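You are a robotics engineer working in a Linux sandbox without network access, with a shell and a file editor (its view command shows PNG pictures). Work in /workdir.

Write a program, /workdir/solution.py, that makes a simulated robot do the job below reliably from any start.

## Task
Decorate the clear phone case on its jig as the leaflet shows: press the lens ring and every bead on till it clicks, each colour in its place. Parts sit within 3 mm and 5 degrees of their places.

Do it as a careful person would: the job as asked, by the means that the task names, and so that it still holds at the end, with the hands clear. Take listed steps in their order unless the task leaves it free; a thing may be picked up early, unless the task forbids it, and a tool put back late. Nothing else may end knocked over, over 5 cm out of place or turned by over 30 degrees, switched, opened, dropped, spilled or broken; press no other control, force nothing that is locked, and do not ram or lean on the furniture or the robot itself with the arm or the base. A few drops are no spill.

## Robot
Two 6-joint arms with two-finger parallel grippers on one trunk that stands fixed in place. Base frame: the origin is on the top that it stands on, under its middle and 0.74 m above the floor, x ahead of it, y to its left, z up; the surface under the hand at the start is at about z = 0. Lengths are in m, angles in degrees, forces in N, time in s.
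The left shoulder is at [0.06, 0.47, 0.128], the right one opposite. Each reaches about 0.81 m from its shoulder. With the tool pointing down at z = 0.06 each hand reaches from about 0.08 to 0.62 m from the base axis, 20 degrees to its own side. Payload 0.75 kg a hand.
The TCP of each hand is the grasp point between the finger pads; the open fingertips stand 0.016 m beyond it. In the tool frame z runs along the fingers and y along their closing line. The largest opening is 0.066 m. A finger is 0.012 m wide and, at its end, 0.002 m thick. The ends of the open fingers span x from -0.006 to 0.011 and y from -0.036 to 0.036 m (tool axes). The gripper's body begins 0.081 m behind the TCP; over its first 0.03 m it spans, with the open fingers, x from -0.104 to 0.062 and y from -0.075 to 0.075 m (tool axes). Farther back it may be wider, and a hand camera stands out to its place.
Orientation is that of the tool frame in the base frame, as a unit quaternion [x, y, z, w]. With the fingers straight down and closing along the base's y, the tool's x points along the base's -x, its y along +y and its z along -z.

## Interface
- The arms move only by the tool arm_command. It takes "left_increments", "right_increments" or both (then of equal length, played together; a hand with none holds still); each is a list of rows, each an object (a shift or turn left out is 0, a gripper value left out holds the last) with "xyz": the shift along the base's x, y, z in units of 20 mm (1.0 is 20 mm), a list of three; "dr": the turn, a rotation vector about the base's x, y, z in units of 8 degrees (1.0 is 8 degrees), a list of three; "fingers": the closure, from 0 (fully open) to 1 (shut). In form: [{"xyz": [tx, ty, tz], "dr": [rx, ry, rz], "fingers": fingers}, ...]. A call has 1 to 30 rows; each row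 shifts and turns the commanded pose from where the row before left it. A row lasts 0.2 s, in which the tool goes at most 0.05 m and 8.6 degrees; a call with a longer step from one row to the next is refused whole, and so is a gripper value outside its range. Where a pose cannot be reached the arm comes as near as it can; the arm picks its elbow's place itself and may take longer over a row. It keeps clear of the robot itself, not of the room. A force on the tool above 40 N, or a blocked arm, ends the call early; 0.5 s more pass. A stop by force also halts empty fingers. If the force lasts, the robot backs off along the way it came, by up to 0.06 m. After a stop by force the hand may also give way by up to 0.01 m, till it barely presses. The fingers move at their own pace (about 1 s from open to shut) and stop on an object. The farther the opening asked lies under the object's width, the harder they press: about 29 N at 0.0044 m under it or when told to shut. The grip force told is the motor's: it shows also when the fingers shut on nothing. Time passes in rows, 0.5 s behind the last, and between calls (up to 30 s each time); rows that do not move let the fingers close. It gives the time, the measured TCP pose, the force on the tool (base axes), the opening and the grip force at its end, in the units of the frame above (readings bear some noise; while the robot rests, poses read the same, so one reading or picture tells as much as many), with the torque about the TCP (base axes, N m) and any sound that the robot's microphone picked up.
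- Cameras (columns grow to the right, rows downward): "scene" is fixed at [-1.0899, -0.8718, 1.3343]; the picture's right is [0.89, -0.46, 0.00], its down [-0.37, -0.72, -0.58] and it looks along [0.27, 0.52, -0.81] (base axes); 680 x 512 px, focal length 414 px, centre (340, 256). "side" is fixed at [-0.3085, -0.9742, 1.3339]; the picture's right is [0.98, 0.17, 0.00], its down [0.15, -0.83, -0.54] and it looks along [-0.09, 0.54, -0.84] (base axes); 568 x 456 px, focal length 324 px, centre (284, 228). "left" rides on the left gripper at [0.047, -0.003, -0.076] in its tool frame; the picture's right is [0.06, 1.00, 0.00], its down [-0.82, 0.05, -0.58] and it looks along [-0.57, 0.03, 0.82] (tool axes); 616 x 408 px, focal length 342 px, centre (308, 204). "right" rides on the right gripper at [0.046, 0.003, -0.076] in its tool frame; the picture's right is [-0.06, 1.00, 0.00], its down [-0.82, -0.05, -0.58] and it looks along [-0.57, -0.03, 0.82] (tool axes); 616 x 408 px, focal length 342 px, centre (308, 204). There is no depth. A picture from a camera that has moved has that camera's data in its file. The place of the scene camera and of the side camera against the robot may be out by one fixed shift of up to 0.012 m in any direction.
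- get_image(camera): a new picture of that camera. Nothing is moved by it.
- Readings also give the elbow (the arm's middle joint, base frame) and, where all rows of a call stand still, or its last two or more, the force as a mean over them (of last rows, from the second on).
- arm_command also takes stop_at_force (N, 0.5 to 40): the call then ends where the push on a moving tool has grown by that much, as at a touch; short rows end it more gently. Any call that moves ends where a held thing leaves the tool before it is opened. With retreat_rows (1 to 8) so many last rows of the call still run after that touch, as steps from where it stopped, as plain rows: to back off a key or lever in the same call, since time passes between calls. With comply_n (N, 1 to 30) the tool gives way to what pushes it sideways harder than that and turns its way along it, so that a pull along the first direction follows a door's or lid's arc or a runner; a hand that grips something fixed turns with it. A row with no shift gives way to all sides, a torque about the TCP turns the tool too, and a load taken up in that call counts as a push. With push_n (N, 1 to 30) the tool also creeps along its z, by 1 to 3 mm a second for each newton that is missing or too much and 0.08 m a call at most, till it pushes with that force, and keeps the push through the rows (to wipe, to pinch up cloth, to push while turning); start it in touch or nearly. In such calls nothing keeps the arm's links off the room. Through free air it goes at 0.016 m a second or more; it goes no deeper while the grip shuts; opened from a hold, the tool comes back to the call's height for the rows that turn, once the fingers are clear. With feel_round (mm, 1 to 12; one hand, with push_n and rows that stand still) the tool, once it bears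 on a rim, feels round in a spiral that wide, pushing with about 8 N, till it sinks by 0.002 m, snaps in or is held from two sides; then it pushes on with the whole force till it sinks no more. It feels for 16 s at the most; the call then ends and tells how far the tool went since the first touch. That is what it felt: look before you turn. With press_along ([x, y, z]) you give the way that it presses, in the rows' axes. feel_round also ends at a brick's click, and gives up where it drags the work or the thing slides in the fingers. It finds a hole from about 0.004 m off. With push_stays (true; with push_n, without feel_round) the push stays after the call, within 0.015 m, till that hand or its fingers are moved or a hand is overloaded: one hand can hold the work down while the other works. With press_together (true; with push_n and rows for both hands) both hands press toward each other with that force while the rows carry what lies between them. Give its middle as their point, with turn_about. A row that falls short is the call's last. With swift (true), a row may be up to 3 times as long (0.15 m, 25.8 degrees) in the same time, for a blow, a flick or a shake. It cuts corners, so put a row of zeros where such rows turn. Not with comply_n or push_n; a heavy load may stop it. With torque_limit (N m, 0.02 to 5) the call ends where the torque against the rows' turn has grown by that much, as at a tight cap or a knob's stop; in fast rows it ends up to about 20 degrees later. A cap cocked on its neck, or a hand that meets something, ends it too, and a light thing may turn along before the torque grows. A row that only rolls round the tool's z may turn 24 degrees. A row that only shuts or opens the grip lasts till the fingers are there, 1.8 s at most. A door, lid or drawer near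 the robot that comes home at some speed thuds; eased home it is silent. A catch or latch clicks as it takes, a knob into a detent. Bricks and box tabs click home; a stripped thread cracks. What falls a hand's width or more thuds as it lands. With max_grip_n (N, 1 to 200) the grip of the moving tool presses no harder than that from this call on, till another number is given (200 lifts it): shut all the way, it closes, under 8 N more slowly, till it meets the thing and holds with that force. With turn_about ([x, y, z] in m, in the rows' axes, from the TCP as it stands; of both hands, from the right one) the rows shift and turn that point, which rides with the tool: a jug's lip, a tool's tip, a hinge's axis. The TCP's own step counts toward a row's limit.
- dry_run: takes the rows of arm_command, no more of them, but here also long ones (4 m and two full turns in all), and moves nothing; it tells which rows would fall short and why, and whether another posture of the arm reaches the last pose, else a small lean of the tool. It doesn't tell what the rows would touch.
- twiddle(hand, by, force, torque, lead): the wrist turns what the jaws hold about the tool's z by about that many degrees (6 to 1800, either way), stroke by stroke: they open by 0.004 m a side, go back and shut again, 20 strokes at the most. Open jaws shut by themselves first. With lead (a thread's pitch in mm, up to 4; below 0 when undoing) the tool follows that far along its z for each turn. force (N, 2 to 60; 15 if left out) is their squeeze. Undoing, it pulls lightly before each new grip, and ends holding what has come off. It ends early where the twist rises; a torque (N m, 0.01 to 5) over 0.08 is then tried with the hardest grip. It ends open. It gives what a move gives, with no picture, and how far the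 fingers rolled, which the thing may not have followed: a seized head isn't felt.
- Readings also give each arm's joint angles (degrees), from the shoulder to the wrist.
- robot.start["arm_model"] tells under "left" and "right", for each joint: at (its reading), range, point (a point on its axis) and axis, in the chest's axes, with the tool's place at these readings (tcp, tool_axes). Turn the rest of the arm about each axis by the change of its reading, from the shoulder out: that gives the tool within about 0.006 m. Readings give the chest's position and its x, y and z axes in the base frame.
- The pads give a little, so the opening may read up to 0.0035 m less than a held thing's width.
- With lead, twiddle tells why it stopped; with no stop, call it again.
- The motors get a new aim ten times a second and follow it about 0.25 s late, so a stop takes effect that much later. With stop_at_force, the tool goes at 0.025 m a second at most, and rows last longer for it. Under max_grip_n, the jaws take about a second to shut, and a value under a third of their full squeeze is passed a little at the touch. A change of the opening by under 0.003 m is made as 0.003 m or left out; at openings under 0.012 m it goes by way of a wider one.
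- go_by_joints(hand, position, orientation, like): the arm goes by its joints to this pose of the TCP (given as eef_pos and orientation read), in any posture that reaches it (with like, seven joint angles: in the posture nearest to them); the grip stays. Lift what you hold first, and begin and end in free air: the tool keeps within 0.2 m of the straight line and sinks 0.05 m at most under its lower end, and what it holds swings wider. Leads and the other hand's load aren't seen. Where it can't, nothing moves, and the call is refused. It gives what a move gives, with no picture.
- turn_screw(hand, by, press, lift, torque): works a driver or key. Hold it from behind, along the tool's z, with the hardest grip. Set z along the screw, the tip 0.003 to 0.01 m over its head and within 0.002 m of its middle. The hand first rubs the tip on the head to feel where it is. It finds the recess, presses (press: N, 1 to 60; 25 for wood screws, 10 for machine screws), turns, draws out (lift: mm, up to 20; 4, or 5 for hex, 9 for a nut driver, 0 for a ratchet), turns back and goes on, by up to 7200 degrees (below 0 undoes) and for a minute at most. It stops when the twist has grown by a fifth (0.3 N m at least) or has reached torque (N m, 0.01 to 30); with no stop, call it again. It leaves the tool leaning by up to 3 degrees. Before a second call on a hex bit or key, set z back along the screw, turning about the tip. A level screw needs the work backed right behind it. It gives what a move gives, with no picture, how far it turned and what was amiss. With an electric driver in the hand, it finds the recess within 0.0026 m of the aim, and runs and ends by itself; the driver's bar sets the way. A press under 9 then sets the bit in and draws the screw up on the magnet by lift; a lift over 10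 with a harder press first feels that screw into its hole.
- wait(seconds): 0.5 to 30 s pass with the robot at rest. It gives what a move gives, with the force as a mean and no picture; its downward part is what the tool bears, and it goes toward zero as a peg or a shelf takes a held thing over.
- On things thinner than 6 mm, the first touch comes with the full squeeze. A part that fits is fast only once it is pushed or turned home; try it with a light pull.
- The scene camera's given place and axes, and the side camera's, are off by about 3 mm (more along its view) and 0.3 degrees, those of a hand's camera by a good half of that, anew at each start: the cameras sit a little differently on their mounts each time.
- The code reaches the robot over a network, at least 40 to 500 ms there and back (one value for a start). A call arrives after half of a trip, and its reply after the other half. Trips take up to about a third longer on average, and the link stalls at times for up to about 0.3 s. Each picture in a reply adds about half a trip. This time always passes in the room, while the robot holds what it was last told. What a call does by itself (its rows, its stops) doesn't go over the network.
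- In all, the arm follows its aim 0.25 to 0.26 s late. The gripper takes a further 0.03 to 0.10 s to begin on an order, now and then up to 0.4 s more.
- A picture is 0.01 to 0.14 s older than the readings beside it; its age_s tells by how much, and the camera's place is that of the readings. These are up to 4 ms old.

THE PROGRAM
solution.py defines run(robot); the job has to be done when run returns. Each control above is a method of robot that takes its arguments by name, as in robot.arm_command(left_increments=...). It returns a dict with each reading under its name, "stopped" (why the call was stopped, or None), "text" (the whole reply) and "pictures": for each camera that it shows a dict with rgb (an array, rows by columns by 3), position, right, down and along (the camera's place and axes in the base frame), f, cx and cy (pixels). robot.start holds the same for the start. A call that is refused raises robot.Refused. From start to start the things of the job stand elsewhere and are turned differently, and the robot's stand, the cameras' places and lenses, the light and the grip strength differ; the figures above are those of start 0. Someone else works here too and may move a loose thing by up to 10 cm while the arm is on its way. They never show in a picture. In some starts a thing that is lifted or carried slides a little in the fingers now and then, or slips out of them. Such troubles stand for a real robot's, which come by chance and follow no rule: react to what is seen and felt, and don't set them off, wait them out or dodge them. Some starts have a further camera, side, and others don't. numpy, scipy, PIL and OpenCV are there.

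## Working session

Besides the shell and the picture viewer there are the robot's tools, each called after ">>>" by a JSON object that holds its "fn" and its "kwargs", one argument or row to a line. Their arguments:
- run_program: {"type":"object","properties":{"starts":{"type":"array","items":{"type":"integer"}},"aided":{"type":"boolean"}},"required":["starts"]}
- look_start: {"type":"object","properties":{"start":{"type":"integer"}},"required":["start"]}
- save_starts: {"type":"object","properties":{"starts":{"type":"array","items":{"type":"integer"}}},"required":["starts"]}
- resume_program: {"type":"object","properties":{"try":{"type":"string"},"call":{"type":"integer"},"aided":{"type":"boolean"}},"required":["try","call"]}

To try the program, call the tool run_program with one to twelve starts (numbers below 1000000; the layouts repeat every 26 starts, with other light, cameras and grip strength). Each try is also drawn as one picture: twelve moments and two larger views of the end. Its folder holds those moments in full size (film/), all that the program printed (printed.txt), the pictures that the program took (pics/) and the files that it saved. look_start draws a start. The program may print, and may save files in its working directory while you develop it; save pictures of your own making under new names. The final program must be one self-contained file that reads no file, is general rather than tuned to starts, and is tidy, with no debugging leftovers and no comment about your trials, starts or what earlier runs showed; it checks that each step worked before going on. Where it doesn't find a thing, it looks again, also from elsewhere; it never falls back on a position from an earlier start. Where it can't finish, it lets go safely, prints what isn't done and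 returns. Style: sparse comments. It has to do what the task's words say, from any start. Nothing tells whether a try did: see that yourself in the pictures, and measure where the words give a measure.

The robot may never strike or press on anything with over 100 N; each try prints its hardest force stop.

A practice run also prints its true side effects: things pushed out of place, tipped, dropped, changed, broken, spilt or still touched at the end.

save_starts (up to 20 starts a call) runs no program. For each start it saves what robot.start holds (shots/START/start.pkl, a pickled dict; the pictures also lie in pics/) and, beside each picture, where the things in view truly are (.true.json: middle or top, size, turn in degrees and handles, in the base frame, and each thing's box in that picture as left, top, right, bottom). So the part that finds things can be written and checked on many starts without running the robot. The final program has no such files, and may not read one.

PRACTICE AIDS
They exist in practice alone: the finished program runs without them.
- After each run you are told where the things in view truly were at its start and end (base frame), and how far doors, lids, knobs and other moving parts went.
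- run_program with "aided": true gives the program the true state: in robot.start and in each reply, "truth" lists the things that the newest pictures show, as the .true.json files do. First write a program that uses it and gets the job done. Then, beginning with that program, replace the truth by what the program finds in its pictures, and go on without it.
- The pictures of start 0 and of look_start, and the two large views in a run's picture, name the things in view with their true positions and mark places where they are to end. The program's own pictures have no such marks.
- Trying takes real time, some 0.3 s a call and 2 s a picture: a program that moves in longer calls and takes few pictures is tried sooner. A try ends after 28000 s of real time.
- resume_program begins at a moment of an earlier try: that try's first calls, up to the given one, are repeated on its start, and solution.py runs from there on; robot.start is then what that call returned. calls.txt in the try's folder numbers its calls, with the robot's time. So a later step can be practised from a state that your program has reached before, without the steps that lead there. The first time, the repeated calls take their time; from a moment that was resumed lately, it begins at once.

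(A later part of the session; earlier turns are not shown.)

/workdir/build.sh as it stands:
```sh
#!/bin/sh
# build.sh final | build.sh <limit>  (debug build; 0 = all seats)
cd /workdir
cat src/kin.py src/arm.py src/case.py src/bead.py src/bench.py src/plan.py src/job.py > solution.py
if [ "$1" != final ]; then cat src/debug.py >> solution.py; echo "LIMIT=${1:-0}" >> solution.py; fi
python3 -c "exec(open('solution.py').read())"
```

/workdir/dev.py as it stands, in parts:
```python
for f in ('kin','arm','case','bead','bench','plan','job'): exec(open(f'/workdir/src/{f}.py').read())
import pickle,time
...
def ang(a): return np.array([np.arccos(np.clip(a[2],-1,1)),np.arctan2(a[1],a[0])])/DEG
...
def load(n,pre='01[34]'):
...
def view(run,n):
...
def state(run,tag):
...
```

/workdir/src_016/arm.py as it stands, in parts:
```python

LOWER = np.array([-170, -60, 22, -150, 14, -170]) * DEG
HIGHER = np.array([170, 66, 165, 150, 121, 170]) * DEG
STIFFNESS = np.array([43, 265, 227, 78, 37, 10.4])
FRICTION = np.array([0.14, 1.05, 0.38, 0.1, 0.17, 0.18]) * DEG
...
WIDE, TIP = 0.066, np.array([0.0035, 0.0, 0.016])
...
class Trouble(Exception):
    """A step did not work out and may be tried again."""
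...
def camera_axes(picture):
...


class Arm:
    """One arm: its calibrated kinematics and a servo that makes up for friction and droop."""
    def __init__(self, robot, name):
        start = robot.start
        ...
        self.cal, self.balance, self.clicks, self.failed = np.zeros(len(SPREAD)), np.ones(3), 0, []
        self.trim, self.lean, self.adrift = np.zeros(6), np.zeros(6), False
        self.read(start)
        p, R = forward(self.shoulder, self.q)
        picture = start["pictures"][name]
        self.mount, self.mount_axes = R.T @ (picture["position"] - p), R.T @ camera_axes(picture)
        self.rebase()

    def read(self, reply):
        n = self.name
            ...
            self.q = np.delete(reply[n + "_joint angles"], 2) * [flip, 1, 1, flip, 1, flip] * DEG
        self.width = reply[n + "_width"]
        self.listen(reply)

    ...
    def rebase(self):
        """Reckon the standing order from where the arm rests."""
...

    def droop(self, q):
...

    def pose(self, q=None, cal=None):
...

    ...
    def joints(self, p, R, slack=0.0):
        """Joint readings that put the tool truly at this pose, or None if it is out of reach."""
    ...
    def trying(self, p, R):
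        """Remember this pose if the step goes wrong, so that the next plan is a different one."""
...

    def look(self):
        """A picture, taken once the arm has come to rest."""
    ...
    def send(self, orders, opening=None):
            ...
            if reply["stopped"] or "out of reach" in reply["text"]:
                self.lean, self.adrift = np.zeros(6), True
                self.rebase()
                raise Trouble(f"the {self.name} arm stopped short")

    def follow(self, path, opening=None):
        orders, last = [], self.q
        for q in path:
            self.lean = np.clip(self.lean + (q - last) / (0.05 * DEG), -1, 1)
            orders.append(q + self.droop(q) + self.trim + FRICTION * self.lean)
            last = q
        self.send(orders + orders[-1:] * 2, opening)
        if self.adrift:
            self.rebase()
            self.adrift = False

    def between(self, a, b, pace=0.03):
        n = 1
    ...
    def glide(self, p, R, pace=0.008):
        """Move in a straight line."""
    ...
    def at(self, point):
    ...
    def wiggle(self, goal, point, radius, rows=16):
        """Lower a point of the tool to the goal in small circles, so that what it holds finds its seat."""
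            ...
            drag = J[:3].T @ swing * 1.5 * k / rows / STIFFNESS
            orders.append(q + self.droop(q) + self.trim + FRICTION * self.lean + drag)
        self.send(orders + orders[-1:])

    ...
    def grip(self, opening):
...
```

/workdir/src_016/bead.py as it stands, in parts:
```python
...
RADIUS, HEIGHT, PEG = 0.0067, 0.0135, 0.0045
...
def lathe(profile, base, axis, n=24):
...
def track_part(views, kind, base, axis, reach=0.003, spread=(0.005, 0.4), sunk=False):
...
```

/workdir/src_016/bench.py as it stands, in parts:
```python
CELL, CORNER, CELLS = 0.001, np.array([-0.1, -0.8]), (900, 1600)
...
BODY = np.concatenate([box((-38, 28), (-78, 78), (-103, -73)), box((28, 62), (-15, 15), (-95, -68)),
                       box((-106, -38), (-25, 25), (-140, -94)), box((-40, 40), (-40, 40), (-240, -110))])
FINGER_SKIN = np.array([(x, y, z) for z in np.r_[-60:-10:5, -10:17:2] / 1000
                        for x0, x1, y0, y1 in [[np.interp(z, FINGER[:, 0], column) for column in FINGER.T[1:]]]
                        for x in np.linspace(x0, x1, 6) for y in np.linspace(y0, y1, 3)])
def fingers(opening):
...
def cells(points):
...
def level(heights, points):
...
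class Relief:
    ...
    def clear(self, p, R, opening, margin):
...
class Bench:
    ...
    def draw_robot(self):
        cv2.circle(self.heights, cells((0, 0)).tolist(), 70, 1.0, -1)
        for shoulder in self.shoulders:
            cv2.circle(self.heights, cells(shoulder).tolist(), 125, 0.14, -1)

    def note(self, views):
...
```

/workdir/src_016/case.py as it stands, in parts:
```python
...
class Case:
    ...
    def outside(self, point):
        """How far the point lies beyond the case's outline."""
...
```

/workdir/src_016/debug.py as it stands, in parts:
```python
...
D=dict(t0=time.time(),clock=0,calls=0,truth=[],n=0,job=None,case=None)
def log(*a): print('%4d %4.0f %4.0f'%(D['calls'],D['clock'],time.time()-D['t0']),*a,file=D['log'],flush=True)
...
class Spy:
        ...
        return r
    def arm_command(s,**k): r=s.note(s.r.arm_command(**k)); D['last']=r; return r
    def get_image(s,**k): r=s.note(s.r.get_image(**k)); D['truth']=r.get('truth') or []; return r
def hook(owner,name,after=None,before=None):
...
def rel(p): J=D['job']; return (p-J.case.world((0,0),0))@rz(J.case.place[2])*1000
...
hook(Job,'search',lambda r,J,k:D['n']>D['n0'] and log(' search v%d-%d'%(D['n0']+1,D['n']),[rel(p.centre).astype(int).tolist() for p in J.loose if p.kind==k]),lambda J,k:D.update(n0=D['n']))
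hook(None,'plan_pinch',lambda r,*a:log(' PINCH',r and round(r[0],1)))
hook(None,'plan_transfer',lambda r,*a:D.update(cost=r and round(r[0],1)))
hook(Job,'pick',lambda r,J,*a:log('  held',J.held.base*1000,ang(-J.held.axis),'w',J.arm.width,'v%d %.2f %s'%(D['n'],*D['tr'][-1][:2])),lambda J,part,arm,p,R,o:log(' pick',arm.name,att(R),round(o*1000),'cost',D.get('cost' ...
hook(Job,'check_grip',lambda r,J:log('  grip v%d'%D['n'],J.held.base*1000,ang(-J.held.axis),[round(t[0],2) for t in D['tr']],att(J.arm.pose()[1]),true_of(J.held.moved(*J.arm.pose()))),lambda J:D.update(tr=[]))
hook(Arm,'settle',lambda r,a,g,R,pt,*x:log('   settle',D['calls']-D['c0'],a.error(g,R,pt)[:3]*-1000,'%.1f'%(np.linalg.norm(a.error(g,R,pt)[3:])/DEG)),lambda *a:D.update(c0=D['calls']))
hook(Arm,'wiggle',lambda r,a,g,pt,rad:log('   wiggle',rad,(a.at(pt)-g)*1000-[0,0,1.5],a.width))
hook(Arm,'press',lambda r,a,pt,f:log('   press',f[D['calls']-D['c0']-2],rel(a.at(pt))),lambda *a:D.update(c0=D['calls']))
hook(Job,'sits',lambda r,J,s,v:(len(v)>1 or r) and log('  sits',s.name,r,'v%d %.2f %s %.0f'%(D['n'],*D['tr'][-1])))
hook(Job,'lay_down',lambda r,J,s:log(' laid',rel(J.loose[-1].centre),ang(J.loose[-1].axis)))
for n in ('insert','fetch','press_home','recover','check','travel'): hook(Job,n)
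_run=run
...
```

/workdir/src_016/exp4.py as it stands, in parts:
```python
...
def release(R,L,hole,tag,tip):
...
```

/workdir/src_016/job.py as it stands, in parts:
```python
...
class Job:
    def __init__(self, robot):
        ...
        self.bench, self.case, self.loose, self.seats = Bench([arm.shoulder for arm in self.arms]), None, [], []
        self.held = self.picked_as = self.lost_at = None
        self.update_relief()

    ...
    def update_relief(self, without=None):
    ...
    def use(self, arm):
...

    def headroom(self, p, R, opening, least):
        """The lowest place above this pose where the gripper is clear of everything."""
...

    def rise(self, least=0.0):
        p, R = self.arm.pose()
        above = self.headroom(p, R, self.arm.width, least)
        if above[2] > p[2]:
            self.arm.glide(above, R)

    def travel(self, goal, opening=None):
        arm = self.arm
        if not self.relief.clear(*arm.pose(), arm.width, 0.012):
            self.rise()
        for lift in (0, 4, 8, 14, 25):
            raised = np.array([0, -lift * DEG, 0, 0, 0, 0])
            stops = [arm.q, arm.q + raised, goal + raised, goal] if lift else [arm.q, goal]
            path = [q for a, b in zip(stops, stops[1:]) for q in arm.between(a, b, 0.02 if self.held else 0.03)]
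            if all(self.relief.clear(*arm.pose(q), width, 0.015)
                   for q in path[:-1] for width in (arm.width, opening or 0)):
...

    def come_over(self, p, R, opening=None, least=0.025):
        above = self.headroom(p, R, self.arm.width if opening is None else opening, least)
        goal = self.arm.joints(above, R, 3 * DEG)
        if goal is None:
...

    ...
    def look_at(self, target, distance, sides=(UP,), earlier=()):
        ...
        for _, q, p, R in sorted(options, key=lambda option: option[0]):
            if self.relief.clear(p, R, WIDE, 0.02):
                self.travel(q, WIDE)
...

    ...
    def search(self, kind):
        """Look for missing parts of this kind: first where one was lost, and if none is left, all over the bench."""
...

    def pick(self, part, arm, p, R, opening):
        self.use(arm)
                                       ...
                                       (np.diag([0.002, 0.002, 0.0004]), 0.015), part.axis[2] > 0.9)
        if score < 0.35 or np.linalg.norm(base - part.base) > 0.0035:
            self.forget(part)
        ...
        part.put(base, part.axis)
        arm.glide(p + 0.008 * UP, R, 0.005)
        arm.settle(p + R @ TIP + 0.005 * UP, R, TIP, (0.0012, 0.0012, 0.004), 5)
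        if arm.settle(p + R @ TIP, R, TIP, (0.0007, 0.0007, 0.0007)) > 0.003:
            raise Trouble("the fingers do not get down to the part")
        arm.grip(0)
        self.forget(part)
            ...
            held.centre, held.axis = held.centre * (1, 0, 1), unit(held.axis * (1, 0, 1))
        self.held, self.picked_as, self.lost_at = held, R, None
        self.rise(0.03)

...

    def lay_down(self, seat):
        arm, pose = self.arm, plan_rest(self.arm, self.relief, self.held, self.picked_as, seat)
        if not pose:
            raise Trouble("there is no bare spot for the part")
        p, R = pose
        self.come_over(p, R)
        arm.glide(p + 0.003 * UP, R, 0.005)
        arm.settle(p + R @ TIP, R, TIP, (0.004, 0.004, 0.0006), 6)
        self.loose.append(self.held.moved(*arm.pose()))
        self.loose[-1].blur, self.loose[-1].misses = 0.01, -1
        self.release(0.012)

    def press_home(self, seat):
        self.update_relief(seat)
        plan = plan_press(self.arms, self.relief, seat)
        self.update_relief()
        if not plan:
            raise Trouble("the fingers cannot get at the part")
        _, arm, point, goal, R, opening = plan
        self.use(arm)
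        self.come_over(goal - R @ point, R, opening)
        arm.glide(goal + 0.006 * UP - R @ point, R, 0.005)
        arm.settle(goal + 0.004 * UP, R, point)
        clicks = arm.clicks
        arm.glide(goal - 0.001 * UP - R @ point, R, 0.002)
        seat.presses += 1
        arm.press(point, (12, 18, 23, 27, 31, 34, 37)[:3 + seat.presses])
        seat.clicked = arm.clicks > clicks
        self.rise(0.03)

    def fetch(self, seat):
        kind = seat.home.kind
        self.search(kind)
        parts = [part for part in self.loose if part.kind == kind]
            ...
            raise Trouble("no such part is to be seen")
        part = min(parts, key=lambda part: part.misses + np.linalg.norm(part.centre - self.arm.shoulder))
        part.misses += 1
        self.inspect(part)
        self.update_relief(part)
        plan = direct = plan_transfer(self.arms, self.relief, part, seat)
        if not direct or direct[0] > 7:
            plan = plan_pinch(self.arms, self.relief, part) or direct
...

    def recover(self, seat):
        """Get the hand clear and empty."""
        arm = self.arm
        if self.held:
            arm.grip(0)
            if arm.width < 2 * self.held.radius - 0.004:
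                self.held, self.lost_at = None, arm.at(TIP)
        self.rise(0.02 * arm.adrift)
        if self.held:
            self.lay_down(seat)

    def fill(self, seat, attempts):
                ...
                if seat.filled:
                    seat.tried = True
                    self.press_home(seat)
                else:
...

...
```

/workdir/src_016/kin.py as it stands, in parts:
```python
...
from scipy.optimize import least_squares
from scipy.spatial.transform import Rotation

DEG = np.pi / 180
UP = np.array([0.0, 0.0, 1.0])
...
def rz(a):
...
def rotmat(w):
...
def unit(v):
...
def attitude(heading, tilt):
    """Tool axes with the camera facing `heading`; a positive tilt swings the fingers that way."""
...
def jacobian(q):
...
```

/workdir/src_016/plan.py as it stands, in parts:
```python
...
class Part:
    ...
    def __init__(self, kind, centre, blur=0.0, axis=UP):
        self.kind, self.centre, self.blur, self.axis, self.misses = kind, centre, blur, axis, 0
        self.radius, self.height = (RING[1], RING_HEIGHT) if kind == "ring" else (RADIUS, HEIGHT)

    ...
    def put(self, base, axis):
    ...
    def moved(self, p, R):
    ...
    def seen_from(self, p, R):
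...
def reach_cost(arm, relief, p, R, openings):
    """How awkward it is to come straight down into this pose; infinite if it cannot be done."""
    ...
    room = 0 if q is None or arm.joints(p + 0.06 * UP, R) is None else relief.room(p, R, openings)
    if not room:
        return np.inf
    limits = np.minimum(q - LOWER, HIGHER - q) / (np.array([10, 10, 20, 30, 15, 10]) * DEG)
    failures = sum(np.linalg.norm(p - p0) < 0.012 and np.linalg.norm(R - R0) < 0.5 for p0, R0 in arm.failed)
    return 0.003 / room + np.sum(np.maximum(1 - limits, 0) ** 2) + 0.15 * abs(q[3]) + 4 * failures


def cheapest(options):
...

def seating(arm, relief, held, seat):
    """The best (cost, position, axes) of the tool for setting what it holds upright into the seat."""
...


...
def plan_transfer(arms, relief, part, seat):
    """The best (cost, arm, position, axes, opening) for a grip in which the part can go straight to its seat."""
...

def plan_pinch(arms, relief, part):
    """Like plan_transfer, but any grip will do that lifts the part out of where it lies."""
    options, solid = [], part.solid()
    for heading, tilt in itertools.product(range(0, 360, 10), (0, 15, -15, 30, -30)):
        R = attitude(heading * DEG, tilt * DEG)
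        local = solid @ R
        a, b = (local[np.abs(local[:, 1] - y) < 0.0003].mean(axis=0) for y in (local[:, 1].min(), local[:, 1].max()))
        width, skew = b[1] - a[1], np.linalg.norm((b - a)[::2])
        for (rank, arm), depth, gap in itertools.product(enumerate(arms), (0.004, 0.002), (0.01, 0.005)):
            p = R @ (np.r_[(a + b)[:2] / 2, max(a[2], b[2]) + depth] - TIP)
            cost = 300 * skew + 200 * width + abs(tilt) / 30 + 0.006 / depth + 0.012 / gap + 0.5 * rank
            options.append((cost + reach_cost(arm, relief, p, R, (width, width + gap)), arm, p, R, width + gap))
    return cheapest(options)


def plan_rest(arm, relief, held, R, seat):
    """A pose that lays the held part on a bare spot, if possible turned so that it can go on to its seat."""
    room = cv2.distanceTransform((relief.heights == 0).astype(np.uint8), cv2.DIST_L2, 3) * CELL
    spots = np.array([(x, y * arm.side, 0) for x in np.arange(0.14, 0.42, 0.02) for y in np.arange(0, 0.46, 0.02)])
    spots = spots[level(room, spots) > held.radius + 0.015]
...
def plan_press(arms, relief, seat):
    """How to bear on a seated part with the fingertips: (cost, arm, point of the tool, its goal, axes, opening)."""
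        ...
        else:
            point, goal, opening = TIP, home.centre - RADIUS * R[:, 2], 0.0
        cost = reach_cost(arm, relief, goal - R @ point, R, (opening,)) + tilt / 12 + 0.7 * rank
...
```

```bash
cd /workdir && cat > z1.py <<'E'
from dev import *
o=pickle.load(open('runs/020_start5/rec.pkl','rb'))
for name,i in (('g.7r2',4),('g.7r2',2),('g1r1',5),('g1r1',3)):
    print(name,i,o[name][i][-1][4]/DEG); last=None
    for t,e,dq,lean,order in o[name][i][1:]:
        print(t,e.round(1),'dq',dq/DEG,'lean',lean.round(1), 'do',(order-last)[:3]/DEG if last is not None else ''); last=order
E
python3 z1.py
```

```text
g.7r2 4 [57.11 43.03 41.51  0.11 94.92 55.52]
g [ 0.7 -1.2 24.7] dq [-0.   -2.71  7.4  -0.29 -4.88  0.51] lean [-0.2 -1.   1.  -1.  -1.   1. ] do 
g [-0.3  0.1  8.1] dq [-0.04 -1.35  5.69  0.51 -4.69 -0.31] lean [ 0.7 -1.   1.   1.  -1.  -1. ] do [ 0.13 -0.82  4.22]
a [-0.5  0.2  5.6] dq [ 0.03  0.28 -0.03 -0.03  0.01  0.03] lean [ 0.5  1.   1.  -1.  -1.   1. ] do [-0.07  2.    0.72]
b [0.9 0.3 2.9] dq [ 0.07  0.36 -0.13 -0.48 -0.12  0.48] lean [ 0.1  1.   1.  -1.  -1.   1. ] do [-0.05  0.42  0.26]
b [-0.1 -1.7 -4. ] dq [-0.01  0.43  0.54 -0.03  0.11 -0.24] lean [ 0.2  1.   1.   1.  -1.  -1. ] do [0.05 0.1  0.2 ]
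b [0.9 2.4 1.9] dq [ 0.08 -0.08 -0.99  0.16 -0.2   0.09] lean [ 0.4 -1.  -1.   1.  -1.  -0.5] do [ 0.04 -2.18 -1.11]
b [0.1 0.3 1.3] dq [-0.16 -0.01  0.13  0.29  0.48 -0.13] lean [-1.  -1.   1.   0.7  1.  -1. ] do [-0.25 -0.    0.7 ]
b [-0.5 -0.3 -0.8] dq [ 0.07 -0.11  0.6  -0.13 -0.3  -0.17] lean [ 0.6 -0.2  1.  -1.  -1.  -0.7] do [0.19 0.84 0.16]
b [ 0.1 -1.  -1.3] dq [-0.03 -0.07  0.23 -0.16 -0.13 -0.05] lean [-0.3 -1.   1.  -0.6 -1.   1. ] do [-0.1  -0.98  0.18]
b [-0.   0.   2.3] dq [ 0.02 -0.42  0.09  0.13 -0.27  0.03] lean [ 0.6 -1.   0.3  1.  -1.   1. ] do [ 0.12 -0.13 -0.13]
b [ 0.4  0.5 -0.4] dq [ 0.02  0.03  0.45 -0.1  -0.55  0.36] lean [-0.   1.   1.  -0.2 -1.   1. ] do [-0.07  2.06  0.38]
g.7r2 2 [48.61 19.78 88.   23.67 98.99 39.86]
g [-0.2 -0.5 23.7] dq [-0.28  0.29  2.23  0.1  -2.45 -1.12] lean [-1.  1.  1. -1. -1. -1.] do 
g [-0.4  0.3  7.9] dq [ 0.18  1.17  1.39 -0.31 -2.08 -0.93] lean [ 1.  1.  1. -1. -1. -1.] do [0.27 0.75 1.62]
a [-0.2  0.4  6.1] dq [ 0.04  0.12  0.13 -0.13 -0.28 -0.3 ] lean [-0.2  1.   1.  -1.  -1.  -1. ] do [-0.15  0.31  0.16]
b [ 0.4 -1.  -1.1] dq [-0.02  0.55  0.61 -0.43 -0.72 -0.14] lean [-0.2  1.   1.  -1.  -1.  -1. ] do [-0.01  0.49  0.46]
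b [ 0.4 -1.2 -1.1] dq [-0.02 -0.03  0.04 -0.01 -0.01 -0.02] lean [ 0.3 -1.   0.4  1.  -1.  -0.2] do [ 0.09 -1.86 -0.16]
b [-0.1 -0.9 -1.1] dq [ 0.07 -0.02  0.03  0.03 -0.04  0.06] lean [ 0.5 -1.  -0.1  1.  -1.   0. ] do [ 0.06 -0.11 -0.18]
b [-0.7  1.  -0.5] dq [ 0.03 -0.02 -0.05  0.45 -0.18  0.09] lean [-0.7 -1.  -0.4  1.  -1.  -0.6] do [-0.19 -0.11 -0.12]
b [-0.2 -0.3  1.1] dq [-0.17 -0.14 -0.03 -0.02  0.33 -0.19] lean [-1.  -1.   1.  -1.   0.2 -1. ] do [-0.15 -0.11  0.57]
b [0.4 0.6 0.3] dq [-0.01 -0.11  0.16  0.01 -0.55 -0.01] lean [ 0.7  0.7  1.  -1.  -1.  -0.1] do [0.25 1.74 0.04]
b [0.1 0.2 0.5] dq [ 0.03 -0.05  0.05 -0.07  0.07  0.05] lean [ 0.7  0.3  1.  -1.   1.  -0.1] do [ 0.02 -0.45  0.09]
g1r1 5 [ 50.88   3.9  101.95   0.35  72.4  -49.12]
g [ 0.3  2.  16. ] dq [ 0.02  2.23  3.19  0.03 -4.27  0.23] lean [ 0.4  1.   1.  -1.  -1.   1. ] do 
g [ 0.8 -0.8 15. ] dq [-0.05 -1.38  1.98 -0.5  -2.19 -0.18] lean [ 1. -1.  1. -1. -1.  1.] do [ 0.03 -2.09  1.9 ]
a [ 0.4 -0.7 -2.2] dq [ 0.1   2.05  0.76 -0.09 -1.1   0.71] lean [ 1.  1.  1.  1. -1.  1.] do [-0.01  2.96  0.3 ]
a [-0.5 -0.6  3.7] dq [ 0.07 -0.88 -0.04  0.1   0.23 -0.13] lean [ 1. -1. -1.  1.  1. -1.] do [ 0.08 -2.8  -0.47]
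b [-0.8 -0.5 -1.8] dq [ 0.11  0.83  0.02 -0.1  -0.05 -0.19] lean [-0.2  1.   1.   0.4 -1.  -1. ] do [-0.07  2.61  0.62]
b [-0.1 -0.3 -1.1] dq [-0.06 -0.24  0.18 -0.01 -0.39  0.11] lean [-1.  -1.   1.   1.  -1.  -0.3] do [-0.16 -2.11  0.07]
b [-0.3  0.8  1. ] dq [-0.2  -0.4   0.09  0.59 -0.28 -0.38] lean [-0.8 -1.   0.8  1.  -1.  -1. ] do [-0.03 -0.2  -0.01]
b [ 0.6 -0.4  0.4] dq [ 0.04  0.15 -0.07 -0.48  0.16  0.18] lean [ 0.1  1.   1.  -1.  -0.4  0.2] do [0.04 1.76 0.14]
b [ 0.6 -0.5  0.3] dq [-0.01 -0.01  0.03 -0.   -0.02 -0.01] lean [ 1.  -0.1  1.   1.  -1.  -0.1] do [ 0.1  -0.87  0.09]
b [-0.2  0.2  0.4] dq [ 0.16  0.   -0.02  0.    0.02  0.08] lean [ 1.  -0.1  1.   1.  -1.  -0. ] do [ 0.07 -0.02  0.07]
g1r1 3 [64.15 17.59 80.63  0.12 78.12 79.74]
g [-0.2  1.2 22.8] dq [ 0.09  0.52  2.52 -0.19 -3.58  0.56] lean [ 0.4  1.   1.  -1.  -1.   1. ] do 
g [0.1 0.4 8.1] dq [-0.09  0.26  2.44  0.04 -2.81 -0.1 ] lean [-1.   1.   1.   0.5 -1.  -1. ] do [-0.18  0.43  2.04]
a [ 0.1 -0.2  5.3] dq [-0.03  0.26  0.14  0.   -0.04 -0.48] lean [ 0.   1.   1.  -0.3 -1.  -1. ] do [0.16 0.16 0.33]
b [-0.3 -0.5  0.2] dq [ 0.02  0.38  0.41  0.   -0.43 -0.09] lean [-0.   1.   1.   0.8 -1.   1. ] do [-0.01  0.45  0.34]
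b [-0.1 -0.9 -0.3] dq [-0.08  0.07 -0.    0.07  0.08  0.14] lean [-0.5 -0.5  1.   0.9 -1.   1. ] do [-0.09 -1.45  0.08]
b [ 0.5 -0.2 -0.5] dq [-0.08 -0.04  0.1   0.11 -0.39 -0.1 ] lean [ 0.7 -1.   0.8 -0.  -1.   1. ] do [ 0.18 -0.59 -0.02]
b [ 0.5 -0.2 -0.5] dq [0. 0. 0. 0. 0. 0.] lean [ 1.  -1.   1.  -0.9 -1.   1. ] do [ 0.14 -0.12  0.15]
b [-0.4  1.5  0.9] dq [ 0.47 -0.16 -0.03 -0.59 -0.24  0.59] lean [ 1.  -1.   1.  -0.9 -1.   1. ] do [ 0.09 -0.12  0.09]
b [-0.6 -0.2 -0.3] dq [-0.24  0.    0.23  0.37  0.13 -0.2 ] lean [-1.  -0.4  1.   1.   0.9 -1. ] do [-0.31  0.65  0.2 ]
b [-0.6 -0.6 -0.8] dq [-0.01  0.02  0.06 -0.04  0.02  0.  ] lean [-1.  -0.5 -0.2  0.2 -1.  -1. ] do [-0.07 -0.23 -0.56]
b [-0.2  0.3  0.5] dq [-0.12 -0.14 -0.04  0.26 -0.22 -0.17] lean [-1.  -1.  -1.   0.7 -1.  -1. ] do [-0.06 -0.53 -0.47]
```

```bash
cd /workdir && cat > src/exp8.py <<'E'

def run(robot):
    np.set_printoptions(suppress=True,linewidth=200,precision=2)
    s=robot.start; print(s['left_eef_pos'],s['right_eef_pos']); s=robot.wait(seconds=2); print(s['left_eef_pos'],s['right_eef_pos'])
    a=Arm.__new__(Arm); a.name,a.side,a.shoulder,a.clicks,a.robot,a.cal='right',-1,np.array([.06,-.47,.128]),0,robot,np.zeros(17)
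    a.trim=a.lean=np.zeros(6); a.adrift=True; a.read(s); a.rebase()
    a.follow(a.between(a.q,a.joints(np.array([.3,-.15,.15]),attitude(0,0))))
    for h,t,y in ((0,54,0),(-15,54,0),(30,54,.03),(-30,54,.0),(180,-40,0),(180,0,0),(90,0,0),(0,0,0),(0,30,.08),(0,30,-.04)):
        R=attitude(h*DEG,t*DEG); p=np.array([.36 if t else .25,y,.12]); q=a.joints(p,R)
        if q is None: print(h,t,'no'); continue
        a.follow(a.between(a.q,a.joints(np.array([.3,-.1,.15]),attitude(h*DEG,0)))); a.follow(a.between(a.q,q))
        txt=robot.dry_run(right_increments=[{'xyz':[-.3,0,0]}]*30)['text']; m=re.search(r'(\d+)',txt); n=int(m.group(1)) if m else 99
        p,R=a.pose(); P=p-(n*.006,0,0)+np.concatenate([BODY,*fingers(0)])@R.T
        print(h,t,y,n,'gap %.3f'%np.hypot(P[:,0],P[:,1]).min(),txt[-90:])
E
cat src/kin.py src/arm.py src/case.py src/bead.py src/bench.py src/exp8.py > solution.py
```

```text
(no output)
```

>>> {"fn": "resume_program", "kwargs": {
  "try": "016_start12",
  "call": 141
}}

```text
start 12: the program ran to its end; ended at 282 s after 30 calls; force stops 0; side effects: none; picture: runs/021_start12/film.png
truly, at the start (base frame, m): lens ring middle [0.388, -0.237, 0.013], turned -75.0 degrees; purple bead middle [0.331, -0.154, 0.007], turned 105.0 degrees; yellow bead middle [0.412, -0.185, 0.015], turned 53.0 degrees; green bead middle [0.423, -0.284, 0.015], turned -99.0 degrees; blue bead middle [0.381, -0.145, 0.007], turned 98.0 degrees; green bead middle [0.305, 0.105, 0.019], turned -90.0 degrees; red bead middle [0.415, 0.132, 0.015], turned 7.0 degrees; green bead middle [0.387, 0.145, 0.015], turned -77.0 degrees; red bead middle [0.401, 0.057, 0.015], turned 135.0 degrees; green bead middle [0.381, 0.192, 0.009], turned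 167.0 degrees; bead phone case middle [0.328, -0.07, 0.029], turned -90.0 degrees; left bead board middle [0.328, 0.105, 0.007], turned -90.0 degrees; right bead board middle [0.328, -0.245, 0.007], turned -90.0 degrees; case jig middle [0.328, -0.07, 0.015], turned -90.0 degrees; bead case leaflet middle [0.586, 0.003, 0.133], turned -89.0 degrees; lens board middle [0.098, 0.085, -0.136], turned -90.0 degrees
truly, at the end (base frame, m): lens ring middle [0.386, -0.051, 0.036], turned 113.0 degrees; purple bead middle [0.114, -0.192, 0.007], turned -31.0 degrees; yellow bead middle [0.409, -0.18, 0.015], turned 53.0 degrees; blue bead middle [0.381, -0.145, 0.007], turned 98.0 degrees; green bead middle [0.305, 0.105, 0.019], turned -90.0 degrees; red bead middle [0.415, 0.132, 0.015], turned 7.0 degrees; green bead middle [0.387, 0.145, 0.015], turned -77.0 degrees; red bead middle [0.401, 0.057, 0.015], turned 135.0 degrees; green bead middle [0.381, 0.192, 0.009], turned 167.0 degrees; bead phone case middle [0.328, -0.07, 0.029], turned -90.0 degrees; case jig middle [0.328, -0.07, 0.015], turned -90.0 degrees; left bead board middle [0.328, 0.105, 0.007], turned -90.0 degrees; denim shorts middle [0.297, 0.514, 0.033], its own corners (two of the hem, then the upper outer ends) [[0.287, 0.468, 0.001], [0.417, 0.477, 0.001], [0.416, 0.582, 0.006], [0.267, 0.607, 0.002]], the middle of its top edge [0.373, 0.534, 0.001], 18% lying open; bead case leaflet middle [0.586, 0.003, 0.133], turned -89.0 degrees; right bead board middle [0.325, -0.24, 0.007], turned -90.0 degrees; lens board middle [0.098, 0.085, -0.136], turned -90.0 degrees
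[0.2467, 0.5077, 0.2459] [0.1383, -0.1474, 0.0503]
[0.2467, 0.5077, 0.2459] [0.1384, -0.1474, 0.0503]
0 54 0 99 gap 0.219 every row is in reach
-15 54 0 99 gap 0.218 every row is in reach
30 54 0.03 99 gap 0.222 every row is in reach
-30 54 0.0 99 gap 0.219 every row is in reach
180 -40 0 99 gap 0.216 every row is in reach
180 0 0 29 gap 0.002 from here; it does with the tool turned by [-11.0, 11.0, 0.0] degrees about the base axes)
90 0 0 99 gap 0.264 every row is in reach
0 0 0 99 gap 0.237 every row is in reach
0 30 no
0 30 -0.04 99 gap 0.189 every row is in reach
```

```bash
cd /workdir && cat > z1.py <<'E'
from dev import *
ims=[]
def draw(im,proj,k):
    im=cv2.resize(im,None,fx=k,fy=k,interpolation=cv2.INTER_CUBIC)
    P=np.concatenate([lathe([(0,.05),(0,.07)],np.zeros(3),UP),np.arange(0,.7,.02)[:,None]*UP])
    for u in (proj(P)+.5)*k:
        if abs(u).max()<4000: cv2.circle(im,(int(u[0]),int(u[1])),1,(255,0,255),-1)
    return im
S=pickle.load(open('shots/0/start.pkl','rb'))
for c in ('scene','side'):
    p=S['pictures'][c]; A=camera_axes(p)
    def proj(P): l=(P-p['position'])@A; return p['f']*l[:,:2]/l[:,2:]+(p['cx']-.5,p['cy']-.5)
    u=(proj(np.zeros((1,3)))[0]*3).astype(int); im=cv2.copyMakeBorder(draw(p['rgb'],proj,3),400,0,0,0,0); ims.append(im[u[1]+400-360:u[1]+400+48,u[0]-100:u[0]+100])
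v=view('016_start1',103); ims.append(draw(v.raw,v.project,1)[::-1,::-1][:,50:450])
Image.fromarray(np.hstack(ims)).save('my/a.png')
E
python3 z1.py; grep -rh "would meet" runs/*/log.txt runs/*/printed.txt | head -3 | cut -c1-250; grep -rl "would meet" runs/*/log.txt runs/*/printed.txt
```

```text
 208  431  376    ! None ["left hand out of reach, approached as far as the arm can: row 1 (row 1: the arm would meet the robot's body; short by 0.009 m and 2.0 degrees)"]
runs/015_start18/log.txt
```

View /workdir/my/a.png

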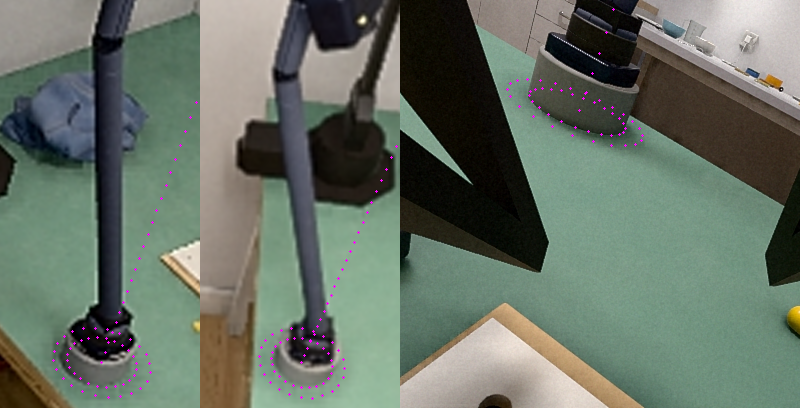

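```bash
cd /workdir && cat > ed.py <<'E'
import re
def sub(f,a,b):
    f=f'/workdir/src/{f}.py'; s=open(f).read(); assert s.count(a)==1,(f,a,s.count(a)); open(f,'w').write(s.replace(a,b))
def fn(f,name,new):
    """replace a whole function/method"""
    f=f'/workdir/src/{f}.py'; L=open(f).read().split('\n'); i=[k for k,l in enumerate(L) if re.match(r'\s*def %s\('%name,l)]; assert len(i)==1,(name,i); i=i[0]
    ind=len(L[i])-len(L[i].lstrip()); j=i+1
    while j<len(L) and (not L[j].strip() or len(L[j])-len(L[j].lstrip())>ind): j+=1
    while not L[j-1].strip(): j-=1
    open(f,'w').write('\n'.join(L[:i]+(new.strip('\n').split('\n') if new else [])+L[j+(0 if new else 1):]))
E
cat > z1.py <<'E'
from ed import *
sub('arm','LOWER = np.array([-170, -60, 22, -150, 14, -170]) * DEG','LOWER = np.array([-170, -60, 36, -150, 20, -166]) * DEG')
sub('arm','HIGHER = np.array([170, 66, 165, 150, 121, 170]) * DEG','HIGHER = np.array([170, 66, 165, 150, 121, 166]) * DEG')
sub('arm','self.trim, self.lean, self.adrift = np.zeros(6), np.zeros(6), False\n        self.read(start)','self.trim, self.lean, self.friction = np.zeros(6), np.zeros(6), 0.85 * FRICTION\n        self.read(start)\n        self.order = self.command(self.q)')
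sub('arm','R.T @ camera_axes(picture)\n        self.rebase()','R.T @ camera_axes(picture)')
sub('arm','self.width = reply[n + "_width"]','self.width, self.force = reply[n + "_width"], np.linalg.norm(reply[n + "_wrist_force"])')
fn('arm','rebase','''
    def command(self, q):
        """The order that should bring the soft joints to rest at q."""
        return q + self.droop(q) + self.trim + self.friction * self.lean
''')
sub('arm','''                self.lean, self.adrift = np.zeros(6), True
                self.rebase()
''','''                self.order, self.trim = self.q, np.zeros(6)
''')
fn('arm','follow','''
    def follow(self, path, opening=None):
        orders, last = [], self.q
        for q in path:
            self.lean = np.clip(self.lean + (q - last) / (0.1 * DEG), -1, 1)
            orders.append(self.command(q))
            last = q
        self.send(orders + orders[-1:] * 2, opening)
        # The robot takes only increments, so its standing order is reckoned from where the arm came to rest.
        self.order = self.order + 0.7 * (self.command(self.q) - self.trim - self.order)
        self.trim = 0.3 * self.trim
''')
fn('arm','nudge','''
    def nudge(self, error, point, slack):
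        """One correction of a point of the tool, made mostly with the joints that run lightly."""
        weight = 1 / np.r_[slack, [1.5 * DEG] * 3]
        A = np.vstack([self.jacobian(point) * weight[:, None], np.eye(6) / (2 * DEG)])
        step = np.linalg.lstsq(A, np.r_[error * weight, np.zeros(6)], rcond=None)[0]
        aim, lean = self.q + step, self.lean
        self.lean = np.clip(step / (0.06 * DEG), -1, 1)
        self.send([self.command(aim)] * 2)
        miss = np.clip(aim - self.q, -0.4 * DEG, 0.4 * DEG)
        self.trim = np.clip(self.trim + 0.5 * miss, -DEG, DEG)
        self.friction[1] = np.clip(self.friction[1] + 0.08 * miss[1] * (self.lean - lean)[1], 0.4 * DEG, 1.6 * DEG)
''')
fn('arm','settle','''
    def settle(self, goal, R, point, beside, above, tries):
        """Bring a point of the tool to the goal within these leeways; gives the distance that is left."""
        slack = np.array([beside, beside, above])
        for attempt in range(tries + 1):
            error = self.error(goal, R, point)
            if np.all(np.abs(error[:3]) < slack * (1 + 0.1 * attempt)) and np.linalg.norm(error[3:]) < 2.5 * DEG:
                break
            if attempt < tries:
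                self.nudge(np.r_[np.clip(error[:3], -0.006, 0.006), error[3:]], point, slack)
        return np.linalg.norm(error[:3])
''')
sub('arm','orders.append(q + self.droop(q) + self.trim + FRICTION * self.lean + drag)','orders.append(self.command(q) + drag)')
fn('arm','press','''
    def press(self, point, forces, limit):
        """Bear down on a point of the tool, rocking it a little, harder and harder until something clicks."""
        rest, clicks, last = self.order, self.clicks, 0
        for force in forces:
            if self.clicks > clicks or last and self.force + force - last > limit:
                break
            loads = [-f * UP for f in np.arange(last + 3, force, 3)]
            loads += [0.12 * force * rz(k * 72 * DEG)[:, 0] - force * UP for k in range(6)] + [-force * UP]
            self.send([rest + self.jacobian(point)[:3].T @ load / STIFFNESS for load in loads])
            last = force
        self.send([(self.order + rest) / 2, rest])
''')
fn('bench','clear','''
    def headroom(self, p, R, opening):
        """How far the gripper and what it holds are above the things beneath them."""
        points = p + np.concatenate([BODY, *fingers(opening), [TIP + 0.008 * UP]]) @ R.T
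        return np.min(points[:, 2] - level(self.wide, points))

    def hover(self, p, R, opening, least):
        """The lowest place above this pose where the gripper is clear of everything."""
        return p + UP * np.clip(0.022 - self.headroom(p, R, opening), least, 0.06)
''')
sub('bench','''        cv2.circle(self.heights, cells((0, 0)).tolist(), 70, 1.0, -1)
        for shoulder in self.shoulders:
            cv2.circle(self.heights, cells(shoulder).tolist(), 125, 0.14, -1)
''','''        mast = [((0, 0), 60, 0.14), ((-0.07, 0), 70, 1.0)]
        for centre, radius, top in mast + [(shoulder, 125, 0.14) for shoulder in self.shoulders]:
            cv2.circle(self.heights, cells(centre).tolist(), radius, top, -1)
''')
sub('plan','''    if not room:
        return np.inf''','''    if not room or relief.headroom(p, R, max(openings)) < -0.038:
        return np.inf''')
sub('plan','return 0.003 / room + np.sum(np.maximum(1 - limits, 0) ** 2)','return 0.003 / room + 2 * np.sum(np.maximum(1 - limits, 0) ** 2)')
sub('plan','''def seating(''','''def plan_way(arm, relief, goal, openings):
    """Joint angles to pass through so that the gripper gets to the goal clear of everything."""
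    stops = [arm.q, goal]
    for q in stops[:2]:
        p, R = arm.pose(q)
        stops += [arm.joints(p + rise * UP, R, 3 * DEG) for rise in (0.025, 0.05, 0.1)]
        stops += [np.r_[q[0], np.multiply(posture, DEG), q[5]] for posture in ((3, 105, 0, 72), (-20, 115, 0, 85))]
    stops = np.array([q for q in stops if q is not None])
    lengths = np.linalg.norm((stops[:, None] - stops) * (3, 3, 3, 1, 1, 1), axis=2) + 0.05

    @functools.cache
    def free(a, b):
        path = [stops[a]] + arm.between(stops[a], stops[b], 0.018)
        gaps = np.array([min(relief.headroom(*arm.pose(q), opening) for opening in openings) for q in path])
        return np.all(gaps > (0.014 if a else np.minimum(0.014, np.maximum.accumulate(gaps) - 0.002)))

    while True:
        before, route = dijkstra(lengths, indices=0, return_predecessors=True)[1], [1]
        while route[0] > 0:
            route.insert(0, before[route[0]])
        if route[0] < 0:
            return None
        blocked = next((leg for leg in zip(route, route[1:]) if not free(*leg)), None)
        if not blocked:
            return stops[route]
        lengths[blocked] = 0


def seating(''')
sub('kin','from scipy.spatial','from scipy.sparse.csgraph import dijkstra\nfrom scipy.spatial')
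fn('plan','plan_pinch','''
def plan_pinch(arms, relief, part):
    """Like plan_transfer, but any grip will do that lifts the part out of where it lies."""
    options, solid = [], part.solid()
    for offset in (0, 0.002, -0.002, 0.004, -0.004):
        for heading, tilt in itertools.product(range(0, 360, 10), (0, 15, -15, 30, -30)):
            R = attitude(heading * DEG, tilt * DEG)
            local = solid @ R
            a, b = (local[np.abs(local[:, 1] - end(local[:, 1])) < 0.0003].mean(axis=0) for end in (min, max))
            width, skew = b[1] - a[1], np.linalg.norm((b - a)[::2])
            cost = 300 * skew + 200 * width + abs(tilt) / 30 + 1e5 * offset ** 2
            for (rank, arm), depth, gap in itertools.product(enumerate(arms), (0.004, 0.002), (0.01, 0.005)):
                p = R @ (np.r_[(a + b)[:2] / 2 + (offset, 0), max(a[2], b[2]) + depth] - TIP)
                picking = reach_cost(arm, relief, p, R, (width, width + gap)) + 0.006 / depth + 0.012 / gap
                options.append((cost + picking + 0.5 * rank, arm, p, R, width + gap))
        if min(option[0] for option in options) < 9:
            break
    return cheapest(options)
''')
fn('plan','plan_rest','''
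def plan_rest(arms, relief, held, seat):
    """A pose that lays the held part level on a bare spot, if possible so that it can go on to its seat."""
    arm, width = arms[0], 2 * held.radius
    R = min((attitude(0, tilt * DEG) for tilt in range(-39, 52, 3)),
            key=lambda R: abs((R @ held.axis)[2] - (held.kind == "ring")) + 0.1 * R[2, 2])
    lying = held.moved(0, R)
    lowest = min(lying.solid()[:, 2].min() - 0.0005, np.min(FINGER_SKIN @ R[2]) - 0.001)
    room = cv2.distanceTransform((relief.heights == 0).astype(np.uint8), cv2.DIST_L2, 3) * CELL
    spots = np.array([(x, y * arm.side, 0) for x in np.arange(0.14, 0.42, 0.03) for y in np.arange(-0.06, 0.46, 0.03)])
    spots, options = spots[level(room, spots) > held.radius + 0.015], []
    for taker in arms:
        costs = (np.abs(np.linalg.norm(spots - taker.shoulder, axis=1) - 0.36) - 3 * np.minimum(level(room, spots), 0.06)
                 + 3 * np.maximum(np.linalg.norm(spots - arm.shoulder, axis=1) - 0.5, 0))
        for spot in spots[np.argsort(costs)[:6]]:
            for turn in map(rz, np.arange(0, 360, 30) * DEG):
                p = spot - turn @ np.r_[lying.centre[:2], lowest]
                cost = reach_cost(arm, relief, p + 0.001 * UP, turn @ R, (width + 0.015,))
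                if np.isfinite(cost):
                    onward = plan_transfer([taker], relief, held.moved(p, turn @ R), seat)
                    options.append((0.3 * cost + (onward[0] if onward else 30), p, turn @ R))
            if any(option[0] < 5.5 for option in options):
                return cheapest(options)
    return cheapest(options)
''')
sub('plan','point, goal, opening = TIP, home.centre - RADIUS * R[:, 2], 0.0','point, goal, opening = TIP, home.centre - 0.006 * R[:, 2], 0.005')
sub('plan','self.kind, self.centre, self.blur, self.axis, self.misses = kind, centre, blur, axis, 0','self.kind, self.centre, self.blur, self.axis = kind, centre, blur, axis\n        self.misses, self.laid_out = 0, False')
sub('job','self.held = self.picked_as = self.lost_at = None','self.held = self.lost_at = None')
fn('job','headroom','')
fn('job','rise','''
    def rise(self, least=0.0):
        arm, (p, R) = self.arm, self.arm.pose()
        above = self.relief.hover(p, R, arm.width, least)
        if above[2] < p[2] + 0.01:
            return
        if all(arm.joints(end, R, 2 * DEG) is not None for end in (p, above)):
            arm.glide(above, R)
        else:
            arm.follow(arm.between(arm.q, arm.q - (0, 3 * (above[2] - p[2]), 0, 0, 0, 0), 0.008))
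''')
fn('job','travel','''
    def travel(self, goal, opening=None):
        arm, pace = self.arm, 0.02 if self.held else 0.03
        self.rise()
        stops = plan_way(arm, self.relief, goal, {arm.width, opening or arm.width})
        if stops is None:
            raise Trouble("there is no free way for the arm")
        arm.follow([q for a, b in zip(stops, stops[1:]) for q in arm.between(a, b, pace)], opening)
''')
sub('job','above = self.headroom(p, R, self.arm.width if opening is None else opening, least)\n        goal = self.arm.joints(above, R, 3 * DEG)','goal = self.arm.joints(self.relief.hover(p, R, opening or self.arm.width, 0.025), R, 3 * DEG)')
sub('job','def come_over(self, p, R, opening=None, least=0.025):','def come_over(self, p, R, opening=None):')
sub('job','            if self.relief.clear(p, R, WIDE, 0.02):','            if self.relief.headroom(p, R, WIDE) > 0.02:')
sub('job','self.relief.clear(p, R, WIDE, 0.02)','self.relief.headroom(p, R, WIDE) > 0.02')
sub('job','if score < 0.35 or np','if score < 0.22 or np')
sub('job','''        arm.glide(p + 0.008 * UP, R, 0.005)
        arm.settle(p + R @ TIP + 0.005 * UP, R, TIP, (0.0012, 0.0012, 0.004), 5)
        if arm.settle(p + R @ TIP, R, TIP, (0.0007, 0.0007, 0.0007)) > 0.003:
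            raise Trouble("the fingers do not get down to the part")
''','''        self.descend(p, R, opening)
''')
sub('job','''    def pick(self''','''    def descend(self, p, R, opening):
        """Lower the open fingers into this pose, step by step where there is little room beside them."""
        steps = [h for h in (0.02, 0.015, 0.01) if self.relief.room(p + (h - 0.005) * UP, R, (opening,)) < 0.004] + [0.005]
        self.arm.glide(p + (steps[0] + 0.001) * UP, R, 0.005)
        for height in steps + [0]:
            leeway = (0.001, 0.002, 5) if height else (0.0007, 0.0007, 8)
            if self.arm.settle(p + R @ TIP + height * UP, R, TIP, *leeway) > leeway[1] + 0.002:
                raise Trouble("the fingers do not get down to the part")

    def pick(self''')
sub('job','self.held, self.picked_as, self.lost_at = held, R, None','self.held, self.lost_at = held, None')
fn('job','check_grip','''
    def check_hold(self):
        if self.held and self.arm.width < 2 * self.held.radius - 0.004:
            self.held, self.lost_at = None, self.arm.at(TIP)
            raise Trouble("the part has slipped out of the fingers")

    def check_grip(self):
        """Follow the held part in case it has slid in the fingers."""
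        self.check_hold()
        view = self.arm.look()
        part, fits = self.held.moved(*view.tool), []
        ray = unit(part.centre - view.eye)
        spread = 0.001 * np.eye(3) - 0.0008 * np.outer(ray, ray), 0.04
        for slide in (0, -0.002, 0.002, -0.004, 0.004):
            guess = part.base + slide * unit(np.cross(ray, view.tool[1][:, 1]))
            base, axis, score = track_part([view], part.kind, guess, part.axis, 0.002, spread)
            fits.append((score + 0.08 * (slide == 0), base, axis))
        self.held = part.put(*max(fits, key=lambda fit: fit[0])[1:]).seen_from(*view.tool)
''')
fn('job','insert','''
    def set_in(self, seat, R, radius):
        """Work the held part into the seat and press on it; tells whether it went in."""
        arm, home, point, clicks = self.arm, seat.home.base, self.held.base, self.arm.clicks
        mouth, inside = home + (PEG + 0.0025) * UP, False
        arm.glide(mouth + 0.001 * UP - R @ point, R, 0.005)
        arm.settle(mouth, R, point, 0.0006, 0.0013, 6)
        self.check_hold()
        seat.tried = True
        with contextlib.suppress(Trouble):
            arm.wiggle(home - 0.0015 * UP, point, radius)
            inside = arm.at(point)[2] < home[2] + PEG - 0.0015
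            if inside:
                arm.press(point, (8, 13, 17, 21), 36)
        seat.filled = seat.clicked = arm.clicks > clicks
        return inside or seat.clicked

    def insert(self, seat):
        arm = self.arm
        for radii in ((0.0012, 0.002, 0.003), (0.002, 0.003, 0.004)):
            plan = seating(arm, self.relief, self.held, seat)
            if not plan:
                break
            arm.failed.append(plan[1:])
            self.come_over(*plan[1:])
            self.check_grip()
            R = rotmat(np.cross(plan[2] @ self.held.axis, UP)) @ plan[2]
            if self.relief.room(seat.home.base + 0.002 * UP - R @ self.held.base, R, (arm.width,)):
                if any(self.set_in(seat, R, radius) for radius in radii):
                    arm.failed.pop()
                    return self.release(0.005)
                self.rise(0.02)
        raise Trouble("the part does not go in")
''')
fn('job','lay_down','''
    def lay_down(self, seat):
        arm, plan = self.arm, plan_rest(self.arms, self.relief, self.held, seat)
        if not plan:
            raise Trouble("there is no bare spot for the part")
        _, p, R = plan
        with arm.trying(p, R):
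            self.come_over(p, R)
            arm.glide(p + 0.003 * UP, R, 0.005)
            arm.settle(p + R @ TIP, R, TIP, 0.004, 0.0007, 6)
        self.check_hold()
        self.loose.append(self.held.moved(*arm.pose()))
        self.loose[-1].blur, self.loose[-1].laid_out = 0.01, True
        self.release(0.012)
''')
fn('job','press_home','''
    def press_home(self, seat):
        self.update_relief(seat)
        plan = plan_press(self.arms, self.relief, seat)
        self.update_relief()
        if not plan:
            raise Trouble("the fingers cannot get at the part")
        _, arm, point, goal, R, opening = plan
        self.use(arm)
        arm.failed.append((goal - R @ point, R))
        self.come_over(goal - R @ point, R, opening)
        clicks, seat.tried = arm.clicks, True
        seat.presses += 1
        with contextlib.suppress(Trouble):
            arm.glide(goal + 0.006 * UP - R @ point, R, 0.005)
            arm.settle(goal + 0.005 * UP, R, point, 0.0005, 0.0012, 8)
            arm.glide(goal - R @ point, R, 0.002)
            arm.press(point, (12, 18, 23, 27, 31, 34, 37)[:3 + seat.presses], 36 + 2 * seat.presses)
        seat.clicked = arm.clicks > clicks
        self.rise(0.03)
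''')
sub('job','''        part = min(parts, key=lambda part: part.misses + np.linalg.norm(part.centre - self.arm.shoulder))
''','''        part = min(parts, key=lambda part: part.misses + np.linalg.norm(part.centre - self.arm.shoulder)
                   - part.laid_out - 2 * (self.case.outside(part.centre) < 0))
''')
sub('job','if not direct or direct[0] > 7:','if not direct or direct[0] > 7 and not (part.laid_out and part.misses == 1):')
fn('job','recover','''
    def recover(self, seat):
        """Get the hand clear and empty."""
        if self.held:
            self.arm.grip(0)
            with contextlib.suppress(Trouble):
                self.check_hold()
        self.rise()
        if self.held:
            self.lay_down(seat)
''')
sub('job','''                    seat.tried = True
                    self.press_home''','''                    self.press_home''')
sub('debug',"hook(Arm,'press',lambda r,a,pt,f:log('   press',f[D['calls']-D['c0']-2],rel(a.at(pt))),","hook(Arm,'press',lambda r,a,pt,f,lim:log('   press',((0,)+f)[D['calls']-D['c0']-1],'F%.0f'%D['F'][-2],'fr %.2f'%(a.friction[1]/DEG),rel(a.at(pt))),")
sub('debug',"D['last']=r; return r","D.setdefault('F',[]).append(np.linalg.norm(r[list(k)[0][:-11]+'_wrist_force'])); return r")
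E
python3 z1.py && ./build.sh 0 && cat > z2.py <<'E'
from dev import *
rng=np.random.default_rng(0); t0=time.time(); stats={}
def cnt(k): stats[k]=stats.get(k,0)+1
for run in ('016_start3','016_start0','016_start2','016_start12','016_start5'):
    tags=sorted(int(f.split('_')[-1][:-4]) for f in glob.glob(f'runs/{run}/views/state_*'))[1:]
    seen=[]
    for tag in tags:
        J=state(run,tag); part=J.loose[-1]
        if any(np.linalg.norm(part.centre-c)<.006 for c in seen): continue
        seen.append(part.centre); v=view(run,tag)
        if J.arm.name!=v.name: J.arms.reverse()
        J.arm.q=v.q; J.arms[1].q=J.arms[1].joints(np.array([0.27, J.arms[1].side * 0.5, 0.25]), attitude(0, 0))
        seat=[s for s in J.seats if not s.filled and s.home.kind==part.kind][0]; J.update_relief(part)
        plan=d=plan_transfer(J.arms,J.relief,part,seat)
        if not d or d[0]>7: plan=plan_pinch(J.arms,J.relief,part) or d
        if not plan: print(run,tag,'no plan'); continue
        _,a,p,R,o=plan; arms=[a]+[b for b in J.arms if b is not a]
        def way(p,R,o,what):
            g=a.joints(J.relief.hover(p,R,o,.025),R,3*DEG); w=plan_way(a,J.relief,g,{o}); cnt((what,w is not None and len(w))); a.q=g
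        way(p,R,o,'pick'); held=part.seen_from(p,R)
        if plan is d: way(*seating(a,J.relief,held,seat)[1:],.0126,'seat')
        else:
            t=time.time(); r=plan_rest(arms,J.relief,held,seat); way(*r[1:],.0126,'rest')
            if r[0]>5.5 or abs(ang(part.axis)[0]-90)>5 or plan[0]>10: print(run,tag,'pinch %.1f rest %.1f'%(plan[0],r[0]),ang(part.axis)[0].round(),ang(r[2]@held.axis)[0].round(),r[1],'%.1fs'%(time.time()-t))
print(stats,time.time()-t0)
E
python3 z2.py
```

```text
016_start0 97 pinch 8.6 rest 3.5 67.0 90.0 [ 0.17 -0.15  0.02] 0.7s
016_start2 204 pinch 9.3 rest 3.4 44.0 62.0 [0.14 0.15 0.02] 0.2s
016_start12 112 pinch 7.0 rest 30.2 144.0 125.0 [0.33 0.26 0.01] 0.1s
016_start5 77 pinch 8.4 rest 6.9 90.0 90.0 [0.17 0.15 0.02] 3.3s
016_start5 85 pinch 9.2 rest 3.5 106.0 91.0 [ 0.35 -0.3   0.02] 0.7s
{('pick', 2): 64, ('seat', 2): 5, ('seat', 4): 25, ('pick', 3): 20, ('seat', 3): 25, ('rest', 2): 16, ('rest', 3): 14, ('pick', 4): 4, ('rest', 4): 2, ('seat', False): 1} 63.454285860061646
```

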